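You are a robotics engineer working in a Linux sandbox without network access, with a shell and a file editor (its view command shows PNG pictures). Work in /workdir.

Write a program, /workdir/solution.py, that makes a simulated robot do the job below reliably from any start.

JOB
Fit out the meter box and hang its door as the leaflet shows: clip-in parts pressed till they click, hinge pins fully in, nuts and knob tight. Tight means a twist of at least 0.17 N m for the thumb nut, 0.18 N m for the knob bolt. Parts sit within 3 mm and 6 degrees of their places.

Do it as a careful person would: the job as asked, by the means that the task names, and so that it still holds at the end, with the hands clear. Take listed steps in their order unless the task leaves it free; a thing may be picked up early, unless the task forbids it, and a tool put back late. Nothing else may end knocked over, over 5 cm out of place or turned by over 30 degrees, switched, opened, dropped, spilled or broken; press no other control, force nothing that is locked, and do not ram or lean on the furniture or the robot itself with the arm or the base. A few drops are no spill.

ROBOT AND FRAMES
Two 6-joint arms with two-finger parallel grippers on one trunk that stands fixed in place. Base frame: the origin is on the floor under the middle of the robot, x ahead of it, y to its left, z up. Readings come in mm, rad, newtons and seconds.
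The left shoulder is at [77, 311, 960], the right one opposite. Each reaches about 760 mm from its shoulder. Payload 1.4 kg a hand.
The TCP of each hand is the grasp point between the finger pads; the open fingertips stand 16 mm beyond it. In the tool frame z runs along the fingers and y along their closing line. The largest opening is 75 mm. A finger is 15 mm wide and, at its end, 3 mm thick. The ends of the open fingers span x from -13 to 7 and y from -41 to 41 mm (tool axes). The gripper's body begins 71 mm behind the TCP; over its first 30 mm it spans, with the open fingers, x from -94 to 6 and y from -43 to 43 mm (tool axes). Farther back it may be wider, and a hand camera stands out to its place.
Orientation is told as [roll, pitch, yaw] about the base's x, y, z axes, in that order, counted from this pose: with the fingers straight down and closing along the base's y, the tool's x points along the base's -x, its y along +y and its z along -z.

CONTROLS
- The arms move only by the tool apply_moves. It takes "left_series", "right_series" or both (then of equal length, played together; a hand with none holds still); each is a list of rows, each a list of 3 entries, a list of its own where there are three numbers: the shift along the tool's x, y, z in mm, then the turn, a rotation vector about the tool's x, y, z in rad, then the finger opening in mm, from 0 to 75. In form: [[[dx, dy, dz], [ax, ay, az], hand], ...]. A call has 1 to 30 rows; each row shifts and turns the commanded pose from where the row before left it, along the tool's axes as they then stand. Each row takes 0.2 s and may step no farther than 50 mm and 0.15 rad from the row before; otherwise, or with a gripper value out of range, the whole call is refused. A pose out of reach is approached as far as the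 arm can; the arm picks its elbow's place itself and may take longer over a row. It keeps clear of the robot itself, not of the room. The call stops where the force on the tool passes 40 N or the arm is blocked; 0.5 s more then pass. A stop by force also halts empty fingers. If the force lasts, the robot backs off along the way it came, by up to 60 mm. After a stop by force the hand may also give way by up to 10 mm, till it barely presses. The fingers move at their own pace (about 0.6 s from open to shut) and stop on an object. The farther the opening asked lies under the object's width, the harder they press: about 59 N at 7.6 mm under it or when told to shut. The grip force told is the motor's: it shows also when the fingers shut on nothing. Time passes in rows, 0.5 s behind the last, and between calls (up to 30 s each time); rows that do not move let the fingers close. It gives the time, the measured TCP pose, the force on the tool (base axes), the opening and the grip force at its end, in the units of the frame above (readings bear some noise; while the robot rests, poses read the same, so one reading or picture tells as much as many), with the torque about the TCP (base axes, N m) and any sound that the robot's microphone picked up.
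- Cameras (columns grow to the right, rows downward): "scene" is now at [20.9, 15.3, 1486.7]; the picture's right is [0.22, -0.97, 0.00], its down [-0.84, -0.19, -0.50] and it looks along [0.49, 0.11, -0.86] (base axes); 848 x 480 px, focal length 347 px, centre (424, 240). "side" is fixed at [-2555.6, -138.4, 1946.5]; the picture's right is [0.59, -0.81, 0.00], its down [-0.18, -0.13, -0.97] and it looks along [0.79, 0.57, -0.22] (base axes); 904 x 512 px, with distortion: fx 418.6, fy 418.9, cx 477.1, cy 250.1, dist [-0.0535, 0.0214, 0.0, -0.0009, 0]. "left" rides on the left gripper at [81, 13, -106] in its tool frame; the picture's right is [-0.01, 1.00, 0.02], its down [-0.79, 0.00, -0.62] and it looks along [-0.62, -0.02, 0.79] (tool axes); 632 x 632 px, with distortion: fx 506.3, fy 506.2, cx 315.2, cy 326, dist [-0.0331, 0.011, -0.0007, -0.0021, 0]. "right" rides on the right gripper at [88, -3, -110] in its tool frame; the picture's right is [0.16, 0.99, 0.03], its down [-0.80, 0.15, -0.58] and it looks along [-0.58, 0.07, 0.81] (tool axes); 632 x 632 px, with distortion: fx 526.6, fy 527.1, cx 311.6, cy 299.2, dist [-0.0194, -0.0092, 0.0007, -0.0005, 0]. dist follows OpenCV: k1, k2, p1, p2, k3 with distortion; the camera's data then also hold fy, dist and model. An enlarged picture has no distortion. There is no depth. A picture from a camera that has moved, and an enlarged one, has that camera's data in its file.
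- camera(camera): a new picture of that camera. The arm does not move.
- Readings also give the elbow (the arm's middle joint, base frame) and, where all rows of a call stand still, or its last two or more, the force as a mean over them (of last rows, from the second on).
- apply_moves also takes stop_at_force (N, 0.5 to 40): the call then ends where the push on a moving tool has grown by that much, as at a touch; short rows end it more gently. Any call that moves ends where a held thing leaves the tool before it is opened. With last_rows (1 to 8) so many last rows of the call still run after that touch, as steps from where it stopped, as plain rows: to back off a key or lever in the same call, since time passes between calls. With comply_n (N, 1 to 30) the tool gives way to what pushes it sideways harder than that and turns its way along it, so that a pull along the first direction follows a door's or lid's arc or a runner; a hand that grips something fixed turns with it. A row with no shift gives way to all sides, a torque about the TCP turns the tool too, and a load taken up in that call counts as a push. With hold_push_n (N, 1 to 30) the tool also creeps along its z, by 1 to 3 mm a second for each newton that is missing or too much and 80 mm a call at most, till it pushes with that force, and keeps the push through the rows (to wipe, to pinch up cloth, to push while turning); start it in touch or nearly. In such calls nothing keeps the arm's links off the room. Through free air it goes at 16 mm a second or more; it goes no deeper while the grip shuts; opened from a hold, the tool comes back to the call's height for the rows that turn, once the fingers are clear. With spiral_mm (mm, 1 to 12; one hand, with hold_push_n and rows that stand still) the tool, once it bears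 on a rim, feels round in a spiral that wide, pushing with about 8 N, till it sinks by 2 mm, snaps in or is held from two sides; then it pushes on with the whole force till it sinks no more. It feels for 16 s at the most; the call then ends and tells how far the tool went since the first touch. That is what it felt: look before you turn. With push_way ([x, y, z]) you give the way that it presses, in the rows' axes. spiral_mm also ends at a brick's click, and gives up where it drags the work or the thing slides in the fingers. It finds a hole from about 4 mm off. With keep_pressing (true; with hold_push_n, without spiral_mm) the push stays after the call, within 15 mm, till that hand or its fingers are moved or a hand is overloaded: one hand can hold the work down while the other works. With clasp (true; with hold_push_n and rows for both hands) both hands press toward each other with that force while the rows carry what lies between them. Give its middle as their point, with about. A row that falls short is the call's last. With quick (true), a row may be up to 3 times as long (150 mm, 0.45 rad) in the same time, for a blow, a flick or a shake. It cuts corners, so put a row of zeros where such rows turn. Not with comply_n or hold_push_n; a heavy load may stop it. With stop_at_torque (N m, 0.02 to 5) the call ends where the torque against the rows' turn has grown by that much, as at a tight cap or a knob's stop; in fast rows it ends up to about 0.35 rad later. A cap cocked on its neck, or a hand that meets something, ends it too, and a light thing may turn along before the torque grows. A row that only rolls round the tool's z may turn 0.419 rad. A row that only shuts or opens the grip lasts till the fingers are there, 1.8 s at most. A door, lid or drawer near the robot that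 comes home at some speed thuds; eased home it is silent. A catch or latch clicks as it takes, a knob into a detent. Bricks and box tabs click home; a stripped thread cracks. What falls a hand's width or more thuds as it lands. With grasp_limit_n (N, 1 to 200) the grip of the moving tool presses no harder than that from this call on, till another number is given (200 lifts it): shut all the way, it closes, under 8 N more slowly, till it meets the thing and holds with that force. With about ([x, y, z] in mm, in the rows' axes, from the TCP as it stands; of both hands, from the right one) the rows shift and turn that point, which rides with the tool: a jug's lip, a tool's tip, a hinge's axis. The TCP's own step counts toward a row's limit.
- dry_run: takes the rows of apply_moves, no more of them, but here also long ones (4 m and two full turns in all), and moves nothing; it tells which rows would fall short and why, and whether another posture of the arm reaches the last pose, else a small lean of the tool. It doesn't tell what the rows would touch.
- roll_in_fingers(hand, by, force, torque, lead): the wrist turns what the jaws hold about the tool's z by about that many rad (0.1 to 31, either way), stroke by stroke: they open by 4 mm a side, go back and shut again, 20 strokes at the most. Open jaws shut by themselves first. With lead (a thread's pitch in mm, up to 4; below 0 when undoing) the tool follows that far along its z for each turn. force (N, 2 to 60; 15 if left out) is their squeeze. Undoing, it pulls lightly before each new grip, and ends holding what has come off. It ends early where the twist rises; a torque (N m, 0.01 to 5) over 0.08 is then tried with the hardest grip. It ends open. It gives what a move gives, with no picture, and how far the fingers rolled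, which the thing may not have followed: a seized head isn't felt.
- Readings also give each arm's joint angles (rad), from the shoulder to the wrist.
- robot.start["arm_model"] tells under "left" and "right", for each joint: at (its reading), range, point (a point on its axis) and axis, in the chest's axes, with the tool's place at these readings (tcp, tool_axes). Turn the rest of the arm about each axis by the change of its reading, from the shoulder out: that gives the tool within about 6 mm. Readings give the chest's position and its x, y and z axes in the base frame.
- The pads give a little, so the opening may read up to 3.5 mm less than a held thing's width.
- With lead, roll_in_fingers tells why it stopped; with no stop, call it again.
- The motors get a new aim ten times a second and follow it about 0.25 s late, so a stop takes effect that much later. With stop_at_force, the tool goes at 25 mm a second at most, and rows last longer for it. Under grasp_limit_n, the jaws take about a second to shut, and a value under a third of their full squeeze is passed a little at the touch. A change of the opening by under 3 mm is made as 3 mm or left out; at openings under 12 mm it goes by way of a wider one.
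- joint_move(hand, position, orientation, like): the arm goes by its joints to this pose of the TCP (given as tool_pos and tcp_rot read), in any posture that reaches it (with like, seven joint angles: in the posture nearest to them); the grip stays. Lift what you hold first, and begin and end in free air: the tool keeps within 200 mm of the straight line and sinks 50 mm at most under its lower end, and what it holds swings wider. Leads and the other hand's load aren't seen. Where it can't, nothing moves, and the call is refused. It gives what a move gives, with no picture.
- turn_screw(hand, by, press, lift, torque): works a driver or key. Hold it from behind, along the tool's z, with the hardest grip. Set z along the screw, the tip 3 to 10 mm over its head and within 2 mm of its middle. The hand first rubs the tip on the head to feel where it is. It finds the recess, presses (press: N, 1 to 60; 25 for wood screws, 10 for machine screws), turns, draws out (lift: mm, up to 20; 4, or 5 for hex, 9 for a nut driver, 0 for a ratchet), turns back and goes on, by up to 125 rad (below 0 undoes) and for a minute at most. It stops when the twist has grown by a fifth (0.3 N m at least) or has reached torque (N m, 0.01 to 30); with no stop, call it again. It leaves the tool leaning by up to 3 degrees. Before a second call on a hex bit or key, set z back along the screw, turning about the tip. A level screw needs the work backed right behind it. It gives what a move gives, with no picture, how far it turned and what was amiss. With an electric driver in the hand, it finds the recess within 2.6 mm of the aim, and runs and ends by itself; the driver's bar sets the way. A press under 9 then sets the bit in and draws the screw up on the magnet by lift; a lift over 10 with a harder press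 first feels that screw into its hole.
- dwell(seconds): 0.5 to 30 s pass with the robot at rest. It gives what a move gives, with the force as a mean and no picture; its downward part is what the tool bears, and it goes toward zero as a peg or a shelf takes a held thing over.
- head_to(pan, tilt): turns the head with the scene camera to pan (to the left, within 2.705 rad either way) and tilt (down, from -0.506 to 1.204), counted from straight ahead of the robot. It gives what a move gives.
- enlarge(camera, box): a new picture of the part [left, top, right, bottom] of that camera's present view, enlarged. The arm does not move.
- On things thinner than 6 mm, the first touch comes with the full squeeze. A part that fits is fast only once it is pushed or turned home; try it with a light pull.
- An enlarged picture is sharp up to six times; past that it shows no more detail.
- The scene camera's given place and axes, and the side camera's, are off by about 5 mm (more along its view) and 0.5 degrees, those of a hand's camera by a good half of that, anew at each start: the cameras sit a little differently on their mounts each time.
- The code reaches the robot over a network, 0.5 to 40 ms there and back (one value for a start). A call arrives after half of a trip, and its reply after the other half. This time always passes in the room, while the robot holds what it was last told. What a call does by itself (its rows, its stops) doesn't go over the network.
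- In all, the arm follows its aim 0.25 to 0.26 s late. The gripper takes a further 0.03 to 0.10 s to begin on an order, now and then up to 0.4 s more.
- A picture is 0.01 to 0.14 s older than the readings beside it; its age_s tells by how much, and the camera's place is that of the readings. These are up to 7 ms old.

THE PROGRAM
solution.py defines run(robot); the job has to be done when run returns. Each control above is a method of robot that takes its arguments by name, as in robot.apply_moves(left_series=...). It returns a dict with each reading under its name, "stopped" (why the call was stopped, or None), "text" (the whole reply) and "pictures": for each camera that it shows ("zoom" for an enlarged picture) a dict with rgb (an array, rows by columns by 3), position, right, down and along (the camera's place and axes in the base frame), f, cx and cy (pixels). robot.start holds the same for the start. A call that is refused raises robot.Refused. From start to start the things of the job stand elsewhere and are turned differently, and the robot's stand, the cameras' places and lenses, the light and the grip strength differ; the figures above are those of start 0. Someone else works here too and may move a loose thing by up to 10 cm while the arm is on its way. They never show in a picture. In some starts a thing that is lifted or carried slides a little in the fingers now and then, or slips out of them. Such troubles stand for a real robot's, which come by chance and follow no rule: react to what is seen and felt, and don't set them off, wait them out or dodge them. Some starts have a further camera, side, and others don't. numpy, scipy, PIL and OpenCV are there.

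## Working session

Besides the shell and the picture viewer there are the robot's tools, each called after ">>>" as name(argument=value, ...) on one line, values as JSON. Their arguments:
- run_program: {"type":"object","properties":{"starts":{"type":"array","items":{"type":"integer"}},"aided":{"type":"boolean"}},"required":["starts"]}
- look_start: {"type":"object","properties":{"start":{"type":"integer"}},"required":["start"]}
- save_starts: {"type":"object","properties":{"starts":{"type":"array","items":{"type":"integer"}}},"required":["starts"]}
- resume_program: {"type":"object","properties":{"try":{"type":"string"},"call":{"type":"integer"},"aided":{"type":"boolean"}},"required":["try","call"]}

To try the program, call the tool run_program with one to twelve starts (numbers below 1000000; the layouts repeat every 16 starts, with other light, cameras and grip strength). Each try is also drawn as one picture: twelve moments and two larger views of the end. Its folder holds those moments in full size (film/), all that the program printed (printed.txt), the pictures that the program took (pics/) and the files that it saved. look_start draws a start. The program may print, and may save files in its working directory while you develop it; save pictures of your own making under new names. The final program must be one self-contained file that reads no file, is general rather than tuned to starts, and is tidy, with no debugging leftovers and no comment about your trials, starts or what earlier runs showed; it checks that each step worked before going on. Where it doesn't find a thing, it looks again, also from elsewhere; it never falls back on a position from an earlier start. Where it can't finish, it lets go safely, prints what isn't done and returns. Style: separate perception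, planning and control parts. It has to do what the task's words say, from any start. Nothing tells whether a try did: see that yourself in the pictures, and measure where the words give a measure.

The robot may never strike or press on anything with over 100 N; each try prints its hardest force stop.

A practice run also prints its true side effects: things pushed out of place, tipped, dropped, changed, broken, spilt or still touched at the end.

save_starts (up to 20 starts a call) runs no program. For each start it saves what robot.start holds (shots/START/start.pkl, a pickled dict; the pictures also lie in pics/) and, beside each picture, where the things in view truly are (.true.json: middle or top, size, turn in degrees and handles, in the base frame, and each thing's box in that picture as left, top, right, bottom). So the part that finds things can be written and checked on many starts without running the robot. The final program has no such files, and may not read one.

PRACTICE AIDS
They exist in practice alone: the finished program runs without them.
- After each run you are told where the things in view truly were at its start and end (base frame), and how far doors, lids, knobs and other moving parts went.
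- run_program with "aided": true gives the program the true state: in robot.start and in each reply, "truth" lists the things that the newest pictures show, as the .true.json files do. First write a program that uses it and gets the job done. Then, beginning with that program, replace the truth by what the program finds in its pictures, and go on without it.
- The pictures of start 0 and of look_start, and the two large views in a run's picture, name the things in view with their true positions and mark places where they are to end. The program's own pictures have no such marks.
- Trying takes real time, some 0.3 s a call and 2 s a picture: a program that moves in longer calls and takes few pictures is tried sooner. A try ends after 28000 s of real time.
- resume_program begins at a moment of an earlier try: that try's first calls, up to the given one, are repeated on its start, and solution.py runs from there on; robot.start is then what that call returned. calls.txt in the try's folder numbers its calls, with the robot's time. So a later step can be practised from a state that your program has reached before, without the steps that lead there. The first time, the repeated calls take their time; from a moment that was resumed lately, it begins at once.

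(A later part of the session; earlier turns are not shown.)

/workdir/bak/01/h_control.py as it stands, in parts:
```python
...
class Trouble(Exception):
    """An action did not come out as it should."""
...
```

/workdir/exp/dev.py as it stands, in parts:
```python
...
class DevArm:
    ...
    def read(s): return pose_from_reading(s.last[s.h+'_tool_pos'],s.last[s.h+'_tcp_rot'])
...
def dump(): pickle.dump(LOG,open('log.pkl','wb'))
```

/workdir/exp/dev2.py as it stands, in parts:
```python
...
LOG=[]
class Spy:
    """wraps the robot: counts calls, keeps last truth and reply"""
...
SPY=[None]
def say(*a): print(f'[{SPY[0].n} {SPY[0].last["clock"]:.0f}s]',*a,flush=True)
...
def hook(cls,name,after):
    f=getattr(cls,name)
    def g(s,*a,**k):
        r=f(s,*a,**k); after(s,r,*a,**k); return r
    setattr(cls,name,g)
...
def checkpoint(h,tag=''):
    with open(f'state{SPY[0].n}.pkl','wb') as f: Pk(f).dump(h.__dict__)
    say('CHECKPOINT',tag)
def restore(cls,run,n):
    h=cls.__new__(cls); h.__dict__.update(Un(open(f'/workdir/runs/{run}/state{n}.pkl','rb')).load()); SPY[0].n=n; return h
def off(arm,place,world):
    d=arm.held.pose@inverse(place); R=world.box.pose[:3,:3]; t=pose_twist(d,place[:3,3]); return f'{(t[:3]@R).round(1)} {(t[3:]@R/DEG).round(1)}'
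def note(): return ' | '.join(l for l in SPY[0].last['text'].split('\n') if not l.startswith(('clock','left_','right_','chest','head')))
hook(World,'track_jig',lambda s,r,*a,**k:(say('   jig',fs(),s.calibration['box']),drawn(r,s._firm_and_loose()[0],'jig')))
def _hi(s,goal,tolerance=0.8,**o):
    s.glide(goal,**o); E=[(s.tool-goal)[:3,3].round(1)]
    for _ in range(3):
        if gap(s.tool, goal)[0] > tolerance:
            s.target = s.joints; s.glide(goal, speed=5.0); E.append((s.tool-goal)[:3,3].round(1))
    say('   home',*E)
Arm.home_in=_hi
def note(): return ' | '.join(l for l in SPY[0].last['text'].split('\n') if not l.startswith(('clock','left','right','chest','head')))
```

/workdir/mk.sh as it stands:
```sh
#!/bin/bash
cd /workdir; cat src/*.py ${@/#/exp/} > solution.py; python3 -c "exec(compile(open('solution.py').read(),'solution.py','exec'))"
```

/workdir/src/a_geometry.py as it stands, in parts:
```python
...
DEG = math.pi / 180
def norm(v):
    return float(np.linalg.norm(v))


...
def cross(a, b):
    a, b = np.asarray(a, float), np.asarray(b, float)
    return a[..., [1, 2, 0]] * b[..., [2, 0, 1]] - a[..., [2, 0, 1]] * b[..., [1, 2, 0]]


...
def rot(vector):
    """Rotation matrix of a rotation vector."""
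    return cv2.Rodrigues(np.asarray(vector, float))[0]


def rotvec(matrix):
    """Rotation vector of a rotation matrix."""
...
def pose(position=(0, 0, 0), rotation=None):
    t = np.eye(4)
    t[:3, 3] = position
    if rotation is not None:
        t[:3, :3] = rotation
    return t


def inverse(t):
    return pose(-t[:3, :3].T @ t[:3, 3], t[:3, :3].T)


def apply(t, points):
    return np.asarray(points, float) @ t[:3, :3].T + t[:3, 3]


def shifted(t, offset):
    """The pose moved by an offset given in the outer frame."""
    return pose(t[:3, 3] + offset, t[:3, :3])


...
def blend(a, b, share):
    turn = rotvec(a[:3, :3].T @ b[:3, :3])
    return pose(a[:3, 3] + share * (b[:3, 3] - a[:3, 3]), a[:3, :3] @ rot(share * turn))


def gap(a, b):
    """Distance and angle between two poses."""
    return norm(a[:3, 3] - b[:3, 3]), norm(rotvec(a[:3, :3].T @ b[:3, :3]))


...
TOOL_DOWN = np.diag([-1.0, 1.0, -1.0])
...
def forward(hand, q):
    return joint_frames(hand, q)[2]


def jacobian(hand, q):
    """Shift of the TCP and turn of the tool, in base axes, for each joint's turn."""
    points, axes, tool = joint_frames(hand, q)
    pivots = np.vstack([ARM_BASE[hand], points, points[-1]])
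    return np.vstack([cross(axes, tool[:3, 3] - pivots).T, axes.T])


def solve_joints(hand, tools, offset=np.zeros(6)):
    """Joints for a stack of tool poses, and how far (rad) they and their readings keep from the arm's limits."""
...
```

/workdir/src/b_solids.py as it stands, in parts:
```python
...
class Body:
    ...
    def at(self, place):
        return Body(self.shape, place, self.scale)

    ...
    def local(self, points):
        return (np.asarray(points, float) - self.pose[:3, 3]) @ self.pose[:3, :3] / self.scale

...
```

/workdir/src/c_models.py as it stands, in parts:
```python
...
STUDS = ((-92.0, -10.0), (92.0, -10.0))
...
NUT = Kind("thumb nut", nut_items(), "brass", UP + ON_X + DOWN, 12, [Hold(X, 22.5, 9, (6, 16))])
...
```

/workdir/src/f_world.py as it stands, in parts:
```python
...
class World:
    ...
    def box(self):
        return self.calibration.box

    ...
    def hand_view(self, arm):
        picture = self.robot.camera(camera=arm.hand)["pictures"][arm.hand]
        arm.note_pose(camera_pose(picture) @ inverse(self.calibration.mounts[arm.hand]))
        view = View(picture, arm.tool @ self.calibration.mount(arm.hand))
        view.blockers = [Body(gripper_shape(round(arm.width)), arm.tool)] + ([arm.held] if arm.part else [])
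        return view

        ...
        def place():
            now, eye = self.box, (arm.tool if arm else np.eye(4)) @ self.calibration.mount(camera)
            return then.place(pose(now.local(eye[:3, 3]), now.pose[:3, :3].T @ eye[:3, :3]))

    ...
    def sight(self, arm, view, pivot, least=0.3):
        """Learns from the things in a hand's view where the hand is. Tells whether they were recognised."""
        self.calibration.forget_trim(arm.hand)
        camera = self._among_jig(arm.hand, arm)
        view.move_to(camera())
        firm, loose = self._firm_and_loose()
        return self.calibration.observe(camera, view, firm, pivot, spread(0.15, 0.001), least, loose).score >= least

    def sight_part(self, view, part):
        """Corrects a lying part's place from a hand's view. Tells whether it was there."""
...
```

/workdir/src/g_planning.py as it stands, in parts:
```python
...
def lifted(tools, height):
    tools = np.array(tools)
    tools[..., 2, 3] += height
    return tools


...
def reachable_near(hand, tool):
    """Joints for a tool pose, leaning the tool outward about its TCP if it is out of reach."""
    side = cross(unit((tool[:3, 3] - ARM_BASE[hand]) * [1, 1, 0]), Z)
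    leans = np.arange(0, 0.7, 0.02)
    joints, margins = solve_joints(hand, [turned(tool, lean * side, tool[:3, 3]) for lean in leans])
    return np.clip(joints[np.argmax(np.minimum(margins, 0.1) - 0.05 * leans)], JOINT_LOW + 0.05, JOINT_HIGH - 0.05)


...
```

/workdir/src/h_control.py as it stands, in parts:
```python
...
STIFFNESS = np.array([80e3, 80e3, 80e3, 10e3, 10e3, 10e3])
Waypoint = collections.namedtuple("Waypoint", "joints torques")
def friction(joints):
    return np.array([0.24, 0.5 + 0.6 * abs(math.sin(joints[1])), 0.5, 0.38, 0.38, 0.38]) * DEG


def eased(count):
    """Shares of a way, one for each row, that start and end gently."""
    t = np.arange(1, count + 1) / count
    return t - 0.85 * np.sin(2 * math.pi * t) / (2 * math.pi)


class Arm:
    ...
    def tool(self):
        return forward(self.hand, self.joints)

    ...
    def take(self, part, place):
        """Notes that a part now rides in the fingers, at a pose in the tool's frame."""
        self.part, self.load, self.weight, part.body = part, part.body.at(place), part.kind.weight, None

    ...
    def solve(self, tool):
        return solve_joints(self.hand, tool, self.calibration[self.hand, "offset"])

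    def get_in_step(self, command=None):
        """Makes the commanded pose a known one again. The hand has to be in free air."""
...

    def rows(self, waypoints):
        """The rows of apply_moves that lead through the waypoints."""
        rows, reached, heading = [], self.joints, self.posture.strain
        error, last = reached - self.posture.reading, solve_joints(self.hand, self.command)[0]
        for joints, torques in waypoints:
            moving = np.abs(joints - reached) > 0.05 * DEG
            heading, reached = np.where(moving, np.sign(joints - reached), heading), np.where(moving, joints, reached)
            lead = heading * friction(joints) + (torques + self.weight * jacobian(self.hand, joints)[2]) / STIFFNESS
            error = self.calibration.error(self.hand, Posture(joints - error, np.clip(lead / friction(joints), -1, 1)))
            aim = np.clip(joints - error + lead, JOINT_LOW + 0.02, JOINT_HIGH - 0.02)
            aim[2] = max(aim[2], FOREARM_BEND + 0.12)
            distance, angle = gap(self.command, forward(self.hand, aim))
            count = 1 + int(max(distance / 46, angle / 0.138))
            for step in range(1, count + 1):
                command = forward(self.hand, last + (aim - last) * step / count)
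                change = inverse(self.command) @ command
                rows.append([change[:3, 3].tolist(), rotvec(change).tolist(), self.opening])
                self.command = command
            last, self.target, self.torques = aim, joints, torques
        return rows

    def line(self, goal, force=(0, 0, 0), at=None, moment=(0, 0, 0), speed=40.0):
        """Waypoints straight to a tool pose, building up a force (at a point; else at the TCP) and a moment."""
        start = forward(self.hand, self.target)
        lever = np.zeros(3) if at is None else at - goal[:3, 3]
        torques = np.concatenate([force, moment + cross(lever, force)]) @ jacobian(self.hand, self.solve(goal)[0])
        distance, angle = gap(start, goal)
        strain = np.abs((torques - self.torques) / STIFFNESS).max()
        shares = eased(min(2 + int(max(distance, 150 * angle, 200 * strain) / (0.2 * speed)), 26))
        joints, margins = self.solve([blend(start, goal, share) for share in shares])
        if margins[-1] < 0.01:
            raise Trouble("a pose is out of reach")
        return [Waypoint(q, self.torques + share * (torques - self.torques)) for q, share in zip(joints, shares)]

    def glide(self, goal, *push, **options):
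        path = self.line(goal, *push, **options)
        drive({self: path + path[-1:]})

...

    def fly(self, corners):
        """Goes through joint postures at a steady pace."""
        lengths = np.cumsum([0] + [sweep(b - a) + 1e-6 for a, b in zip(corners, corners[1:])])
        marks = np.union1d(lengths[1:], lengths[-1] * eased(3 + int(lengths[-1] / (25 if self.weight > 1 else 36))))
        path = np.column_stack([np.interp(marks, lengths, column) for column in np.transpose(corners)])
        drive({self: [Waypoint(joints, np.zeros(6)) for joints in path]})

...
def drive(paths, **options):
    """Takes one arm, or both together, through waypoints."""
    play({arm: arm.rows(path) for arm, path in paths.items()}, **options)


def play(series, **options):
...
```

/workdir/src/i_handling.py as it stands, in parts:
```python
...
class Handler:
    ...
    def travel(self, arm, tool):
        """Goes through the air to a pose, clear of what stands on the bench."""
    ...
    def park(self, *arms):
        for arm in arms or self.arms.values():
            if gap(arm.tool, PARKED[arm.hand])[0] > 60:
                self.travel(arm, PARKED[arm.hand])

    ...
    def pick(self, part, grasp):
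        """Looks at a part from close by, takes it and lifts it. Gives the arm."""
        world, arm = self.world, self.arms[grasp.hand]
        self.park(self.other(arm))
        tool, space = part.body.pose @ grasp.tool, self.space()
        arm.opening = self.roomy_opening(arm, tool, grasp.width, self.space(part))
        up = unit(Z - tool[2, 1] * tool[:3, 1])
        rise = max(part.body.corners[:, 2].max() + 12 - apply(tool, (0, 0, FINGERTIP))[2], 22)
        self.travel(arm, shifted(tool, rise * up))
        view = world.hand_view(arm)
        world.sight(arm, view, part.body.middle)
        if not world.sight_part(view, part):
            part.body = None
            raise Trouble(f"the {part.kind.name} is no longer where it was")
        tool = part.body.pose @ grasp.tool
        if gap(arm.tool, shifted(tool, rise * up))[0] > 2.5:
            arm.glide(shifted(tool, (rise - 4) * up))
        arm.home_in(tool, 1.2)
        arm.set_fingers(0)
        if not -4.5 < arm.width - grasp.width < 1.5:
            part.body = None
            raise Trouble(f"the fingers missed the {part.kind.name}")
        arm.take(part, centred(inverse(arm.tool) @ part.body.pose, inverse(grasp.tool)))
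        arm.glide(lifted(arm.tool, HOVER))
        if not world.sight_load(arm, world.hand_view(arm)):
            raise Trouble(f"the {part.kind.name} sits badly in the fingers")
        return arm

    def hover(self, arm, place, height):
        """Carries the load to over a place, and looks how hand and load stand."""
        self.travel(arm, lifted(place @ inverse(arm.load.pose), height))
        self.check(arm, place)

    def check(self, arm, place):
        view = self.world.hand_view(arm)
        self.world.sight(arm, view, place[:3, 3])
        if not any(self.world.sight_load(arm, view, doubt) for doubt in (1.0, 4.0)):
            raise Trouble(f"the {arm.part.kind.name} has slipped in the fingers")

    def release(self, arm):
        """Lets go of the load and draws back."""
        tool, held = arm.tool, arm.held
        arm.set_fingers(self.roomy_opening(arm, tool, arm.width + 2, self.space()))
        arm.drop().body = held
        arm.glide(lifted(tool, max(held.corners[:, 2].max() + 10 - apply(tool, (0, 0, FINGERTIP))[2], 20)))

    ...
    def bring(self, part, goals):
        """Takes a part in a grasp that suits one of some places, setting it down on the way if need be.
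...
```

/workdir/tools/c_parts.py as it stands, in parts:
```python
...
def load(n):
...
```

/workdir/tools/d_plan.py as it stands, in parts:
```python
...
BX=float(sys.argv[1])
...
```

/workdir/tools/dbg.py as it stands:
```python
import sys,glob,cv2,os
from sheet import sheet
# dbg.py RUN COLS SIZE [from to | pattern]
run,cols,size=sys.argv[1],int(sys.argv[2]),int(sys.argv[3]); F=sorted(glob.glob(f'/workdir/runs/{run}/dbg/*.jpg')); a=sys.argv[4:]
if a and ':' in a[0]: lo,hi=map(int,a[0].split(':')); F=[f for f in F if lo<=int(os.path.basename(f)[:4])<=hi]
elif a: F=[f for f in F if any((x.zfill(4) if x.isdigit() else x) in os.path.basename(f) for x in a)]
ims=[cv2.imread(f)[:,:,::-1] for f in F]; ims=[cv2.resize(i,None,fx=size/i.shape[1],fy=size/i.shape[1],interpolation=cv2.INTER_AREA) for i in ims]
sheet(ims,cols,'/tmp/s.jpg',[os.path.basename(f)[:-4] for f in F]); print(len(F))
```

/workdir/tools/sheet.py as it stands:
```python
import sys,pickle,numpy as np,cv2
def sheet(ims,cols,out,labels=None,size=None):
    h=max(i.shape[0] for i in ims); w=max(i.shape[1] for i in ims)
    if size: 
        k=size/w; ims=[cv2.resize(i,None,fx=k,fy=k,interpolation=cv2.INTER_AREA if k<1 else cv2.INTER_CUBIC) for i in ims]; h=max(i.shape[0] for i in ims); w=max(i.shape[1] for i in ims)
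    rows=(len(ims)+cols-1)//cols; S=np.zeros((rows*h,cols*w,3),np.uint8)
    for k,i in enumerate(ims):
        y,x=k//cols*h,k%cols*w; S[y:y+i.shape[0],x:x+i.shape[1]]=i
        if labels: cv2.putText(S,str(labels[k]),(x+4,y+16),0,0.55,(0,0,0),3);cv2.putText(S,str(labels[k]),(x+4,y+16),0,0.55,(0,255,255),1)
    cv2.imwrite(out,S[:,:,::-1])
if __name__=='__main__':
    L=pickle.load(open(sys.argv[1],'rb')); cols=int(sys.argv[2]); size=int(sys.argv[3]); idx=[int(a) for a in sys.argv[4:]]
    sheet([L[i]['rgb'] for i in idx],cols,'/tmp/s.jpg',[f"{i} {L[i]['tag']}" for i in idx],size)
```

```bash
cd /workdir/tools; grep -v "sight\|load\|  part" ../runs/015_start0/printed.txt | head -42 | sed 's/array//g; s/np.float64//g'; python3 dbg.py 015_start0 4 480 179:230
```

```text
[63 120s]    home [-3.   2.  -1.7] [-3.  -0.8 -1.7] [-2.5 -0.5  0.1] [ 1.6 -0.5 -0.2]
[79 143s]    home [-2.4  0.6  0. ] [-1.6  0.9 -1. ] [-2.   1.4 -1.7] [-0.9  2.8 -1.6]
[96 179s] pull [(([471.5, 146.8, 814. ]), (-3.0)), (([468.3, -18.2, 811.6]), (-2.9))]
[97 180s] pull [(([471.8, 146.6, 815.1]), (-4.0)), (([467. , -18. , 812.1]), (-4.0))]
[98 181s] pull [(([470.4, 146.2, 814.6]), (-5.5)), (([466.5, -17.7, 812. ]), (-5.5))]
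[99 182s] pull [(([470.1, 146.2, 814.6]), (-7.0)), (([465.7, -17.4, 811.8]), (-6.9))]
[100 184s] pull [(([464. , 146.6, 815.3]), (-8.5)), (([459. , -17.6, 811.7]), (-8.3))]
[101 185s] pull [(([462.3, 146.3, 815.4]), (-8.9)), (([457.3, -17.3, 812.4]), (-8.8))]
[102 186s] pull [(([440.4, 146.3, 816.1]), (-10.1)), (([436.4, -17.8, 813.5]), (-10.2))]
[103 188s] pull [(([430.1, 147.3, 816.9]), (-8.7)), (([423.6, -16.1, 814.5]), (-8.7))]
[104 190s] pull [(([437.2, 149.6, 814.4]), (0.0)), (([435.3, -15. , 813.2]), (0.0))]
[114 204s]    jig 0.59 n1200 [-0.3 -0.2  0. ] [0. 0. 0.] [520.59  66.06 767.23  -1.59   0.95]
[114 204s] CHECKPOINT 
[119 215s]    home [-0.7 -0.2 -0.3]
[124 225s] CHECKPOINT cable grommet
[128 231s]    home [-1.3 -0.3  0.1] [-1.7  1.1 -1.3] [ 0.7  0.7 -2. ] [-0.1 -0.5  0.5]
[130 232s] [-0.1 -0.2  2.2] [-0.3  0.2  0.3]
[131 233s] 4 [0.3 0.  0.7] [-0.  -0.2 -0.1] 
[132 235s] 8 [0.3 0.2 1.2] [ 0.  -0.1 -0.1] 
[133 236s] 14 [ 0.1 -0.1  0.2] [-0.1 -0.2 -0.1] 
[134 237s] 20 [ 0.  -0.6 -1.7] [0.2 0.  0.3] heard: snap
[135 238s] 27 [ 0.9 -1.  -2.7] [ 0.1 -0.1 -0. ] 
[144 255s]    home [-1.9 -2.  -0.3] [-1.3 -1.2 -0.1] [-1.8 -0.4  0.9] [ 0.2 -1.8  0.6]
[150 269s] CHECKPOINT cable grommet
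[154 275s]    home [-3.2 -1.2 -1.9] [ 0.1 -2.1  3.3] [-2.   0.3 -0.1] [ 0.4 -1.3 -2.8]
[156 277s] [ 1.1 -0.2  3.8] [ 0.2 -0.3  0. ]
[157 278s] 4 [ 0.2 -0.6  1.2] [-0.3 -0.1 -0.1] 
[158 279s] 8 [ 0.6 -0.9  1. ] [-0.2 -0.1 -0. ] 
[159 280s] 14 [-0.6 -0.9 -0.2] [ 0.  -0.  -0.2] 
[160 281s] 20 [-1.5 -1.1 -3.3] [-0.4  0.3  0.5] heard: snap
[161 282s] 27 [-1.6 -1.  -3.5] [-0.1  0.4  0.3] 
[169 298s]    home [-1.9 -0.8 -0.3] [ 0.7 -1.  -1.4] [ 0.2 -0.6 -0.1]
[174 306s] CHECKPOINT earth grommet
[178 311s]    home [-0.2 -1.3 -0.1] [-0.9 -0.2 -0.2] [-0.8 -0.2 -0.2] [-0.8 -0.2 -0.2]
[180 313s] [1.2 1.3 3.7] [ 0.2 -0.3 -0.1]
[181 314s] 4 [-0.8 -0.   0.2] [0.1 0.2 0.4] 
[182 315s] 8 [-0.5 -0.3 -0.2] [ 0.1  0.1 -0. ] 
[183 316s] 14 [-1.4 -0.1 -1.3] [-0.1  0.2  0. ] 
[184 317s] 20 [-0.8 -0.3 -1.5] [0.1 0.3 0.4] 
[185 318s] 27 [-1.1 -0.6 -2.8] [0.1 0.4 0.1] 
[197 346s]    home [1.  0.8 4.9] [ 1.5 -1.2  5.2] [ 2.4 -0.4  5.1] [ 2.9 -0.7  5. ]
[214 383s]    home [-2.1 -1.7  5.7] [-2.1 -1.7  5.7] [-2.  -1.7  5.7] [-2.1 -1.7  5.5]
7
```

View /tmp/s.jpg

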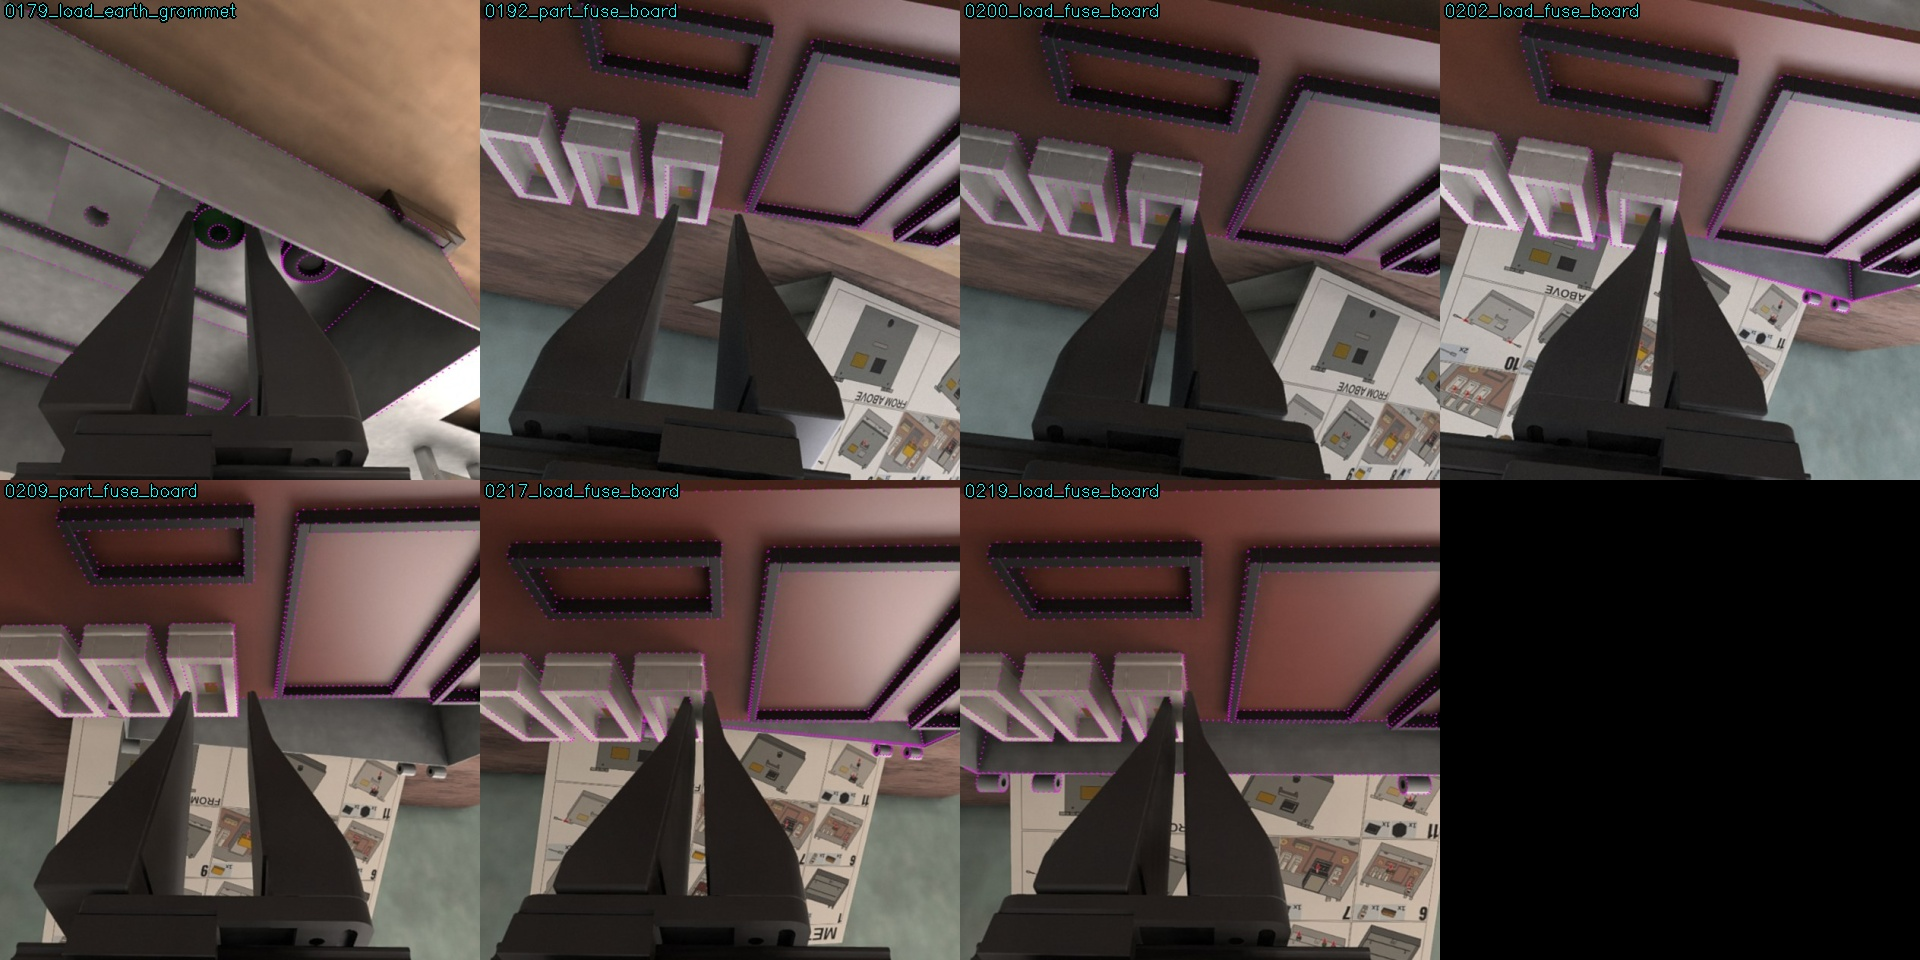

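```bash
cd /workdir
cat > exp/e8.py <<'E'
def run(robot):
    robot=SPY[0]=Spy(robot); h=restore(Handler,'015_start0',174); w=h.world; arm=h.arms['left']; place=h.place
    T=place@inverse(arm.load.pose); arm.glide(lifted(T,4)); say(off(arm,place,w),note())
    for F in (4,8,14,20,27,32,36):
        arm.glide(lifted(T,2),-F*Z,place[:3,3]); say(F,off(arm,place,w),robot.last['left_wrist_force'],note())
    arm.glide(T); p=arm.part; h.release(arm); h.park()
    rng=np.random.default_rng(1)
    for arm in h.arms.values():
      def rec(tag): LOG.append(dict(tag=tag,h=arm.hand,cmd=solve_joints(arm.hand,arm.command)[0],read=arm.posture.reading,err=arm.joints-q,e=(arm.tool-G)[:3,3]))
      for k in range(7):
        q=reachable_near(arm.hand,pose([rng.uniform(380,600),rng.uniform(-60,250)*(1 if arm.hand=='left' else -1),880],rot(Z*rng.uniform(-1,1))@TOOL_DOWN)); G=forward(arm.hand,q)
        q=reachable_near(arm.hand,lifted(G,30)); G=lifted(forward(arm.hand,q),-30); q=arm.solve(G)[0]
        h.travel(arm,lifted(G,25)); arm.glide(G); rec('first'); aim=q.copy()
        for i in range(2):
            aim-=(arm.joints-q)*(.8 if i==0 else .5); A=forward(arm.hand,aim); arm.glide(lifted(A,15)); arm.glide(A); rec(f'ilc{i}')
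        arm.glide(lifted(G,25)); arm.glide(G,speed=12); rec('slow')
        for i in range(7):
            e=q-arm.joints; c=solve_joints(arm.hand,arm.command)[0]; lead=c-arm.posture.reading; D=friction(q); s=np.sign(e); need=np.abs(e)*[500,450,350,240,170,100]>.4
            new=np.where(need,np.where(lead*s>.55*D,lead+s*np.clip(np.abs(e),.08*DEG,None),s*.65*D),0.3*lead); rows=[]
            for sh in (.5,1):
                C=forward(arm.hand,c+sh*(new-lead)); d=inverse(arm.command)@C; rows.append([d[:3,3].tolist(),rotvec(d).tolist(),arm.opening]); arm.command=C
            play({arm:rows}); rec(f'creep{i}')
      h.park()
    pickle.dump(LOG,open('log.pkl','wb'))
E
./mk.sh dev2.py e8.py
```

```text
(no output)
```

>>> resume_program(try="015_start0", call=174)

```text
start 0: the program ran to its end; ended at 640 s after 225 calls; force stops 0; side effects: none; picture: runs/016_start0/film.png
truly, at the start (base frame, mm): fuse board middle [674.0, -261.0, 766.0], turned -65.0 degrees; case door middle [596.0, 370.0, 777.0], turned 91.0 degrees; hinge pin middle [406.0, 432.0, 778.0], turned 88.0 degrees; hinge pin middle [451.0, 433.0, 778.0], turned 88.0 degrees; cable grommet middle [404.0, 174.0, 765.0], turned 21.0 degrees; cable grommet middle [435.0, 106.0, 765.0], turned -2.0 degrees; earth grommet middle [362.0, 326.0, 751.0], turned 11.0 degrees; thumb nut middle [435.0, -105.0, 765.0], turned -48.0 degrees; thumb nut middle [365.0, -47.0, 750.0], turned -156.0 degrees; fuse carrier middle [415.0, 53.0, 764.0], turned 134.0 degrees; fuse carrier middle [418.0, -298.0, 764.0], turned 118.0 degrees; fuse carrier middle [450.0, -220.0, 764.0], turned 36.0 degrees; neutral link middle [390.0, -278.0, 766.0], turned 59.0 degrees; main switch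 middle [485.0, -316.0, 766.0], turned -151.0 degrees; electric meter middle [533.0, -130.0, 773.0], turned 119.0 degrees; terminal cover middle [519.0, -252.0, 765.0], turned -75.0 degrees
truly, at the end (base frame, mm): fuse board middle [632.0, -262.0, 766.0], turned -65.0 degrees; case door middle [559.0, 370.0, 777.0], turned 90.0 degrees; hinge pin middle [369.0, 433.0, 778.0], turned 178.0 degrees; hinge pin middle [414.0, 433.0, 778.0], turned 178.0 degrees; cable grommet middle [461.0, 156.0, 773.0], turned 111.0 degrees; cable grommet middle [461.0, -11.0, 773.0], turned 174.0 degrees; earth grommet middle [461.0, 112.0, 773.0], turned 55.0 degrees; thumb nut middle [393.0, -104.0, 765.0], turned -49.0 degrees; thumb nut middle [381.0, 222.0, 765.0], turned -159.0 degrees; fuse carrier middle [375.0, 54.0, 764.0], turned 133.0 degrees; fuse carrier middle [375.0, -298.0, 764.0], turned 118.0 degrees; fuse carrier middle [408.0, -219.0, 764.0], turned 36.0 degrees; neutral link middle [347.0, -277.0, 766.0], turned 59.0 degrees; main switch middle [442.0, -316.0, 766.0], turned -152.0 degrees; electric meter middle [492.0, -130.0, 773.0], turned 119.0 degrees; terminal cover middle [477.0, -252.0, 765.0], turned -75.0 degrees
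[175 308s] [0.3 0.2 4.5] [ 0.3 -0.1  0. ] 
[176 309s] 4 [-1.5  0.5  0.3] [-0.  -0.2 -0. ] [-1.4, 0.4, 4.4] 
[177 310s] 8 [-1.3  0.7  0.4] [0.2 0.2 0. ] [0.8, 0.6, 5.4] 
[178 311s] 14 [-1.4 -0.1 -1.4] [0.2 0.3 0. ] [-0.2, 0.8, 13.5] 
[179 312s] 20 [-1.7  0.1 -1.6] [0.2 0.3 0. ] [2.4, -0.1, 15.7] 
[180 313s] 27 [-1.9  0.4 -3.5] [0.2 0.5 0.1] [2.7, 0.3, 19.9] heard: snap
[181 315s] 32 [-2.8 -1.5 -5.4] [-0.   0.7 -0. ] [-0.1, 0.1, 25.2] 
[182 316s] 36 [-3.1 -2.3 -6.5] [-0.1  0.8 -0. ] [1.0, -0.5, 28.1]
```

```bash
cd /workdir/tools; python3 -c "
import pickle,numpy as np
np.set_printoptions(precision=2,suppress=True,linewidth=200)
L=pickle.load(open('../runs/016_start0/log.pkl','rb'))
for t in dict.fromkeys(r['tag'] for r in L):
    R=[r for r in L if r['tag']==t]; e=np.array([r['e'] for r in R]); j=np.degrees([r['err'] for r in R]); l=np.degrees([r['cmd']-r['read'] for r in R])
    print(t,'mean',e.mean(0),'rms',np.sqrt((e**2).mean(0)),'max',np.linalg.norm(e,axis=1).max().round(1),'joint rms',np.sqrt((j**2).mean(0)))
for r in L:
    if r['tag']=='first': print(r['h'][0],np.degrees(r['read']).round(),np.degrees(r['cmd']-r['read']),np.degrees(r['err']))
"
```

```text
first mean [-0.19 -0.23 -0.87] rms [0.81 1.26 1.84] max 3.8 joint rms [0.17 0.31 0.37 0.3  0.15 0.17]
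ilc0 mean [-0.23 -0.23 -0.92] rms [1.07 1.33 1.65] max 4.8 joint rms [0.15 0.43 0.6  0.54 0.14 0.28]
ilc1 mean [-0.46  0.07 -0.53] rms [1.23 0.84 2.22] max 5.9 joint rms [0.11 0.32 0.77 0.55 0.15 0.3 ]
slow mean [-0.24 -0.81 -0.23] rms [0.81 1.27 1.42] max 4.4 joint rms [0.18 0.33 0.44 0.38 0.1  0.19]
creep0 mean [ 0.23 -0.47 -0.42] rms [0.79 0.96 1.59] max 4.1 joint rms [0.13 0.27 0.38 0.4  0.09 0.19]
creep1 mean [ 1.07 -0.31  1.22] rms [1.59 1.27 3.38] max 10.4 joint rms [0.15 0.21 0.57 0.41 0.08 0.18]
creep2 mean [ 0.32 -0.59 -0.14] rms [0.83 0.88 1.62] max 3.9 joint rms [0.14 0.24 0.46 0.42 0.08 0.15]
creep3 mean [-0.78 -0.57 -1.27] rms [1.33 1.29 2.29] max 6.9 joint rms [0.17 0.23 0.48 0.45 0.08 0.16]
creep4 mean [-0.28 -0.33 -0.15] rms [1.48 1.1  1.47] max 3.5 joint rms [0.14 0.23 0.48 0.45 0.09 0.13]
creep5 mean [ 0.2   0.01 -1.  ] rms [1.   0.86 2.29] max 5.7 joint rms [0.1  0.21 0.38 0.38 0.08 0.17]
creep6 mean [ 0.33  0.03 -0.15] rms [1.18 1.04 1.96] max 4.0 joint rms [0.14 0.2  0.51 0.41 0.08 0.14]
l [-10.  50.  56.  74.   0.  26.] [ 0.12 -1.02  0.62 -0.63 -0.31 -0.3 ] [ 0.19  0.06 -0.12  0.25 -0.07 -0.09]
l [-24.  58.  44.  46.   1. -19.] [ 0.18 -0.76 -0.33 -0.27 -0.26 -0.34] [ 0.1  -0.27  0.84 -0.13 -0.13 -0.04]
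l [-22.  57.  43.  56.   1. -31.] [ 0.32 -1.08  0.54 -0.45 -0.15 -0.33] [-0.08  0.07 -0.04  0.07 -0.25 -0.05]
l [-17.  28.  92.  59.   0. -26.] [ 0.23  1.23 -0.07  0.01  0.25 -0.36] [ 0.01 -0.44  0.57 -0.44  0.14 -0.02]
l [-16.  43.  68.  68.   0.   3.] [ 0.28  0.69  0.43 -0.06  0.13  0.26] [-0.06  0.24  0.07 -0.36 -0.02  0.13]
l [-34.  57.  42.  63.   1. -27.] [ 0.39 -1.13  0.79 -0.66  0.29 -0.31] [-0.15  0.12 -0.29  0.28  0.08 -0.08]
l [-32.  49.  57.  72.   0. -64.] [ 0.34 -0.48  0.34 -0.34  0.44  0.38] [-0.1  -0.51  0.16 -0.05 -0.06 -0.  ]
r [ 33.  49.  56.  70.  -1. -19.] [ 0.32 -1.24  0.9  -0.74  0.53  0.17] [-0.08  0.27 -0.4   0.36 -0.15  0.24]
r [15. 57. 42. 52. -1. 13.] [-0.04 -1.44  1.   -0.73  0.38  0.07] [-0.35  0.43 -0.5   0.35  0.    0.37]
r [ 42.  55.  45.  65.  -0. -10.] [ 0.36 -1.56  0.88 -0.63 -0.14 -0.13] [-0.12  0.56 -0.38  0.25 -0.25 -0.3 ]
r [36. 56. 43. 54. -1. 25.] [-0.19 -1.    0.12  0.03 -0.44 -0.29] [-0.08 -0.01  0.34 -0.48  0.06 -0.11]
r [ 23.  55.  46.  58.   0. -22.] [-0.12 -1.28  0.24 -0.02 -0.22 -0.39] [-0.21  0.28  0.23 -0.42 -0.17  0.01]
r [29. 34. 82. 59. -0. 36.] [ 0.05  0.64  0.52 -0.44  0.13  0.21] [ 0.33  0.23 -0.02  0.06  0.26  0.2 ]
r [29. 33. 84. 58. -0. -9.] [-0.24  1.02  0.19 -0.29 -0.45 -0.5 ] [ 0.   -0.18  0.28 -0.11  0.07  0.12]
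```

```bash
cd /workdir
python3 - <<'E'
p='/workdir/src/h_control.py'; s=open(p).read()
i,j=s.index('    def line(self'),s.index('    def fly(self')
s=s[:i]+'''    def waypoint(self, tool, force=(0, 0, 0), at=None, moment=(0, 0, 0)):
        """The tool at a pose, exerting a force (at a point; else at the TCP) and a moment."""
        joints, margin = self.solve(tool)
        if margin < 0:
            raise Trouble("a pose is out of reach")
        lever = np.zeros(3) if at is None else at - tool[:3, 3]
        return Waypoint(joints, np.concatenate([force, moment + cross(lever, force)]) @ jacobian(self.hand, joints))

    def line(self, goal, *push, speed=40.0, start=None):
        """Waypoints straight to a tool pose, building up a push on the way (see `waypoint`)."""
        start, end = start or Waypoint(self.target, self.torques), self.waypoint(goal, *push)
        first = forward(self.hand, start.joints)
        distance, angle = gap(first, goal)
        strain = np.abs((end.torques - start.torques) / STIFFNESS).max()
        shares = eased(min(2 + int(max(distance, 150 * angle, 200 * strain) / (0.2 * speed)), 26))
        joints = self.solve([blend(first, goal, share) for share in shares])[0]
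        return [Waypoint(q, start.torques + share * (end.torques - start.torques)) for q, share in zip(joints, shares)]

    def glide(self, goal, *push, **options):
        path = self.line(goal, *push, **options)
        drive({self: path + path[-1:]})

    def home_in(self, goal, tolerance, back=Z):
        """Goes to a pose. Each landing scatters, so one that is off is made anew from a little way back."""
        self.glide(goal, speed=25)
        for attempt in range(5):
            if gap(self.tool, goal)[0] > tolerance * (1 + 0.15 * attempt):
                path = self.line(shifted(goal, 9 * back))
                path += self.line(goal, speed=15, start=path[-1])
                drive({self: path + path[-1:]})

'''+s[j:]
open(p,'w').write(s)
p='/workdir/src/i_handling.py'; s=open(p).read()
s=s.replace("arm.home_in(tool, 1.2)","arm.home_in(tool, 1.6, up)")
open(p,'w').write(s)
p='/workdir/exp/dev2.py'; s=open(p).read()
i,j=s.index('def _hi('),s.index('Arm.home_in=_hi')+len('Arm.home_in=_hi')
s=s[:i]+"hook(Arm,'home_in',lambda s,r,goal,*a,**k:say('   home',(s.tool-goal)[:3,3].round(1)))"+s[j:]
open(p,'w').write(s)
E
cat > exp/e8.py <<'E'
def run(robot):
    robot=SPY[0]=Spy(robot); h=restore(Handler,'015_start0',219); w=h.world; arm=h.arms['left']; place=h.place; R=place[:3,:3]
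    tips=apply(inverse(arm.load.pose),[[-6.2,0,15],[6,0,15]])/w.box.scale; print('tips',tips)
    s0=say; globals()['say']=lambda *a:None
    for d in ((0,0),(0,0),(2,0),(-2,0),(0,2),(0,-2),(3.5,0),(0,-3.5),(0,0)):
        T=place@inverse(arm.load.pose); G=shifted(T,R@[*d,0]); arm.glide(lifted(G,22)); h.check(arm,place); a=off(arm,place,w)
        arm.glide(lifted(G,1),speed=15); h.check(arm,place); s0(d,a,'->',off(arm,place,w),note())
    arm.glide(T,-5*Z); h.check(arm,place); s0(off(arm,place,w),note()); globals()['say']=s0
    p=arm.part; h.release(arm); v=w.hand_view(arm); w.sight(arm,v,place[:3,3]); w.sight_part(v,p); say(w.box.local(p.body.pose[:3,3])); p.fitted=True
    pickle.dump((v.rgb,v.f,v.centre,v.pose,p.body.pose,p.body.scale),open('fb.pkl','wb')); p.body=p.body.at(place)
    p=next(p for p in w.parts if p.kind is NUT); checkpoint(h)
    arm,place=h.bring(p,w.box.place(pose((*STUDS[0],11.9)))@NUT.alike); h.hover(arm,place,25); h.place=place; checkpoint(h,arm.hand)
E
./mk.sh dev2.py e8.py
```

```text
(no output)
```

>>> resume_program(try="015_start0", call=219)

```text
start 0: the program ran to its end; ended at 461 s after 56 calls; force stops 0; side effects: meter nut1 is still touched; picture: runs/017_start0/film.png
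truly, at the start (base frame, mm): fuse board middle [674.0, -261.0, 766.0], turned -65.0 degrees; case door middle [596.0, 370.0, 777.0], turned 91.0 degrees; hinge pin middle [406.0, 432.0, 778.0], turned 88.0 degrees; hinge pin middle [451.0, 433.0, 778.0], turned 88.0 degrees; cable grommet middle [404.0, 174.0, 765.0], turned 21.0 degrees; cable grommet middle [435.0, 106.0, 765.0], turned -2.0 degrees; earth grommet middle [362.0, 326.0, 751.0], turned 11.0 degrees; thumb nut middle [435.0, -105.0, 765.0], turned -48.0 degrees; thumb nut middle [365.0, -47.0, 750.0], turned -156.0 degrees; fuse carrier middle [415.0, 53.0, 764.0], turned 134.0 degrees; fuse carrier middle [418.0, -298.0, 764.0], turned 118.0 degrees; fuse carrier middle [450.0, -220.0, 764.0], turned 36.0 degrees; neutral link middle [390.0, -278.0, 766.0], turned 59.0 degrees; main switch middle [485.0, -316.0, 766.0], turned -151.0 degrees; electric meter middle [533.0, -130.0, 773.0], turned 119.0 degrees; terminal cover middle [519.0, -252.0, 765.0], turned -75.0 degrees
truly, at the end (base frame, mm): fuse board middle [550.0, 72.0, 785.0], turned -90.0 degrees; case door middle [559.0, 370.0, 777.0], turned 90.0 degrees; cable grommet middle [461.0, 156.0, 773.0], turned 111.0 degrees; cable grommet middle [461.0, -11.0, 773.0], turned 174.0 degrees; earth grommet middle [461.0, 112.0, 774.0], turned 55.0 degrees; thumb nut middle [393.0, -104.0, 765.0], turned -49.0 degrees; thumb nut middle [514.0, 156.0, 811.0], turned 108.0 degrees; fuse carrier middle [375.0, 54.0, 764.0], turned 133.0 degrees; fuse carrier middle [375.0, -298.0, 764.0], turned 118.0 degrees; fuse carrier middle [408.0, -219.0, 764.0], turned 36.0 degrees; neutral link middle [347.0, -277.0, 766.0], turned 59.0 degrees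; main switch middle [442.0, -316.0, 766.0], turned -152.0 degrees; electric meter middle [492.0, -130.0, 773.0], turned 119.0 degrees; terminal cover middle [477.0, -252.0, 765.0], turned -75.0 degrees; sight window middle [405.0, 286.0, 763.0], turned -134.0 degrees; meter case middle [531.0, 73.0, 800.0], turned -90.0 degrees
tips [[20.86 27.75 17.03]
 [20.91 16.61 10.52]]
[223 394s] (0, 0) [ 2.9 -1.3 17.7] [ 0.  -0.   0.3] -> [ 1.8 -3.4 14.4] [-1.3  0.1 -0.6] 
[227 398s] (0, 0) [ 1.  -5.3 16.3] [-0.8  0.3 -0.1] -> [ 0.2 -0.7  0.7] [ 0.   0.3 -0.2] 
[231 402s] (2, 0) [ 1.7 -1.4 17.6] [-0.1 -0.   0. ] -> [ 5.5  1.  15.3] [ 0.3  0.1 -0.2] 
[235 406s] (-2, 0) [-0.5 -3.2 15.7] [-0.8  0.3 -0.1] -> [-0.7  0.   0.5] [-0.3  0.  -0.1] 
[239 411s] (0, 2) [-0.   0.4 18.4] [-0.3 -0.2 -0. ] -> [-0.9  0.6  0.4] [-0.1  0.  -0. ] 
[243 415s] (0, -2) [ 2.4 -0.1 23.6] [ 0.8 -0.7 -0.2] -> [ 1.8 -1.5 14.6] [ 0.6 -0.6 -0.6] 
[247 419s] (3.5, 0) [ 3.4 -0.1 25.2] [ 0.4 -0.5 -0.2] -> [ 4.9 -1.5 15.2] [0.  0.1 0. ] 
[251 423s] (0, -3.5) [ 0.4 -7.2 16.7] [-0.6  0.1 -0.1] -> [ 1.6 -1.8 14.4] [ 0.4 -0.6 -0.5] 
[255 428s] (0, 0) [-1.3 -4.5 19.6] [-0.6 -0.   0. ] -> [-0.8 -0.9  0.5] [ 0.1 -0.1 -0.1] 
[257 429s] [-0.8 -0.9  0.2] [ 0.   0.1 -0. ] 
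[260 432s]    sight 0.62 n205 [ 0.  -1.5  0.6] [-0.1 -0.1 -0.2]
[260 432s]    part fuse board 0.68 n500 [ 0.4 -1.4 -0.1] [ 0.  -0.1  0.1]
[260 432s] [ 0.63 27.04  7.92]
[260 432s] CHECKPOINT 
[262 437s]    sight 0.60 n69 [ 0.6 -1.  -0.4] [-0.   0.  -0.1]
[262 437s]    part thumb nut 0.80 n102 [ 0.7  0.5 -0.1] [-0.4  0.2  3.4]
[269 451s]    home [-0.8  0.3 -2.2]
[272 454s]    load 0.68 n80 [-0.8  0.1  0.8] [-0.  -0.1  0.1] w 20.5
[275 461s]    sight 0.57 n460 [-1.4 -2.5 -0.2] [-0.4  0.1 -0.4]
[275 461s]    load 0.67 n81 [0.1 0.2 0.1] [-0.   0.   0.1] w 20.5
[275 461s] CHECKPOINT left
```

```bash
cd /workdir && python3 - <<'E'
p='/workdir/src/h_control.py'; s=open(p).read()
s=s.replace("(torques + self.weight * jacobian(self.hand, joints)[2]) / STIFFNESS","(torques + self.burden(joints)) / STIFFNESS")
s=s.replace('''    def rows(self, waypoints):''','''    def burden(self, joints):
        """The torques that it takes to bear the load."""
        if not self.part:
            return 0.0
        lever = forward(self.hand, joints)[:3, :3] @ self.load.middle
        return self.weight * np.concatenate([Z, cross(lever, Z)]) @ jacobian(self.hand, joints)

    def rows(self, waypoints):''')
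s=s.replace("part.body.at(place), part.kind.weight, None","part.body.at(place), part.kind.weight * part.body.scale ** 3, None")
open(p,'w').write(s)
E
cat >> exp/dev2.py <<'E'
def weigh(arm):
    T=arm.tool; q=arm.joints; L=[]
    for k in range(6):
        d=np.array([1,-1,-1,-1,1,1])*1.2*DEG*(-1)**k; drive({arm:[Waypoint(q+d*(1-abs(1-2*s)),np.zeros(6)) for s in np.linspace(.1,1,10)]}); L.append(solve_joints(arm.hand,arm.command)[0]-arm.posture.reading)
    u=arm.burden(q)/arm.weight; m=np.mean(L,0); say('weight',(m*STIFFNESS/(u+1e-9))[1:4]/arm.load.scale**3,'fric',(np.mean(L[1::2],0)-m)/DEG,'model',friction(q)[1]/DEG)
E
cat > exp/e8.py <<'E'
def run(robot):
    robot=SPY[0]=Spy(robot); h=restore(Handler,'015_start0',219); w=h.world; arm=h.arms['left']; place=h.place; R=place[:3,:3]
    T=place@inverse(arm.load.pose); arm.glide(lifted(T,55)); weigh(arm); arm.weight=2.8
    s0=say; globals()['say']=lambda *a:None
    for d in ((2,0),(0,-2.5),(-2,2)):
        T=place@inverse(arm.load.pose); G=shifted(T,R@[*d,0]); arm.glide(lifted(G,26))
        if not arm.in_step: arm.get_in_step(); arm.glide(lifted(G,26))
        arm.glide(lifted(G,10),speed=15); h.check(arm,place); s0(d,off(arm,place,w))
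        r=robot.apply_moves(left_series=[[[0,0,0],[0,0,0],0]]*2,hold_push_n=8,spiral_mm=5,push_way=(-arm.command[2,:3]).tolist()); arm.command=None; arm.note(r); arm.target=arm.joints; print(note()[:600])
        h.check(arm,place); s0(off(arm,place,w))
E
./mk.sh dev2.py e8.py
```

```text
(no output)
```

>>> resume_program(try="015_start0", call=219)

```text
start 0: the program ran to its end; ended at 473 s after 26 calls; force stops 0; side effects: meter board is still touched; picture: runs/018_start0/film.png
truly, at the start (base frame, mm): fuse board middle [674.0, -261.0, 766.0], turned -65.0 degrees; case door middle [596.0, 370.0, 777.0], turned 91.0 degrees; hinge pin middle [406.0, 432.0, 778.0], turned 88.0 degrees; hinge pin middle [451.0, 433.0, 778.0], turned 88.0 degrees; cable grommet middle [404.0, 174.0, 765.0], turned 21.0 degrees; cable grommet middle [435.0, 106.0, 765.0], turned -2.0 degrees; earth grommet middle [362.0, 326.0, 751.0], turned 11.0 degrees; thumb nut middle [435.0, -105.0, 765.0], turned -48.0 degrees; thumb nut middle [365.0, -47.0, 750.0], turned -156.0 degrees; fuse carrier middle [415.0, 53.0, 764.0], turned 134.0 degrees; fuse carrier middle [418.0, -298.0, 764.0], turned 118.0 degrees; fuse carrier middle [450.0, -220.0, 764.0], turned 36.0 degrees; neutral link middle [390.0, -278.0, 766.0], turned 59.0 degrees; main switch middle [485.0, -316.0, 766.0], turned -151.0 degrees; electric meter middle [533.0, -130.0, 773.0], turned 119.0 degrees; terminal cover middle [519.0, -252.0, 765.0], turned -75.0 degrees
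truly, at the end (base frame, mm): fuse board middle [552.0, 73.0, 785.0], turned -89.0 degrees; case door middle [560.0, 370.0, 777.0], turned 90.0 degrees; cable grommet middle [463.0, 155.0, 773.0], turned 111.0 degrees; cable grommet middle [463.0, -11.0, 773.0], turned 174.0 degrees; earth grommet middle [463.0, 112.0, 774.0], turned 55.0 degrees; thumb nut middle [393.0, -104.0, 765.0], turned -49.0 degrees; thumb nut middle [381.0, 222.0, 765.0], turned -159.0 degrees; fuse carrier middle [375.0, 54.0, 764.0], turned 133.0 degrees; fuse carrier middle [375.0, -298.0, 764.0], turned 117.0 degrees; fuse carrier middle [408.0, -219.0, 764.0], turned 36.0 degrees; neutral link middle [347.0, -277.0, 766.0], turned 59.0 degrees; main switch middle [442.0, -316.0, 766.0], turned -151.0 degrees; electric meter middle [492.0, -130.0, 773.0], turned 119.0 degrees; terminal cover middle [477.0, -252.0, 765.0], turned -75.0 degrees; sight window middle [405.0, 286.0, 763.0], turned -134.0 degrees; meter case middle [533.0, 72.0, 800.0], turned -90.0 degrees
[226 406s] weight [1.75 8.45 1.11] fric [ 0.26 -1.15 -0.27 -0.4   0.51  0.36] model 0.9919226488483249
[229 410s] (2, 0) [ 2.8 -1.4 15.4] [ 0.2  0.1 -0.2]
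the left tool went since the first touch: [3.0, -1.0, -7.0] | stopped in row 2 (left hand): it sank and bears again, or is held from two sides; the commanded pose is now the measured one
[231 425s] [ 3.6 -0.6  9.2] [-4.8 -0.2 -0.6]
[236 430s] (0, -2.5) [ 0.2 -1.6 11.9] [-2.6 -0.2 -0. ]
the left tool went since the first touch: [0.4, 1.0, -1.0]
[238 449s] [-2.9  4.  -1.5] [ 0.8 -1.3 -0.2]
[243 455s] (-2, 2) [-0.6  1.1 11.6] [-1.  -0.1  0.1]
the left tool went since the first touch: [-1.8, 0.6, -1.0]
[245 473s] [-3.7  2.1 -0.7] [-0.   0.   1.2]
```

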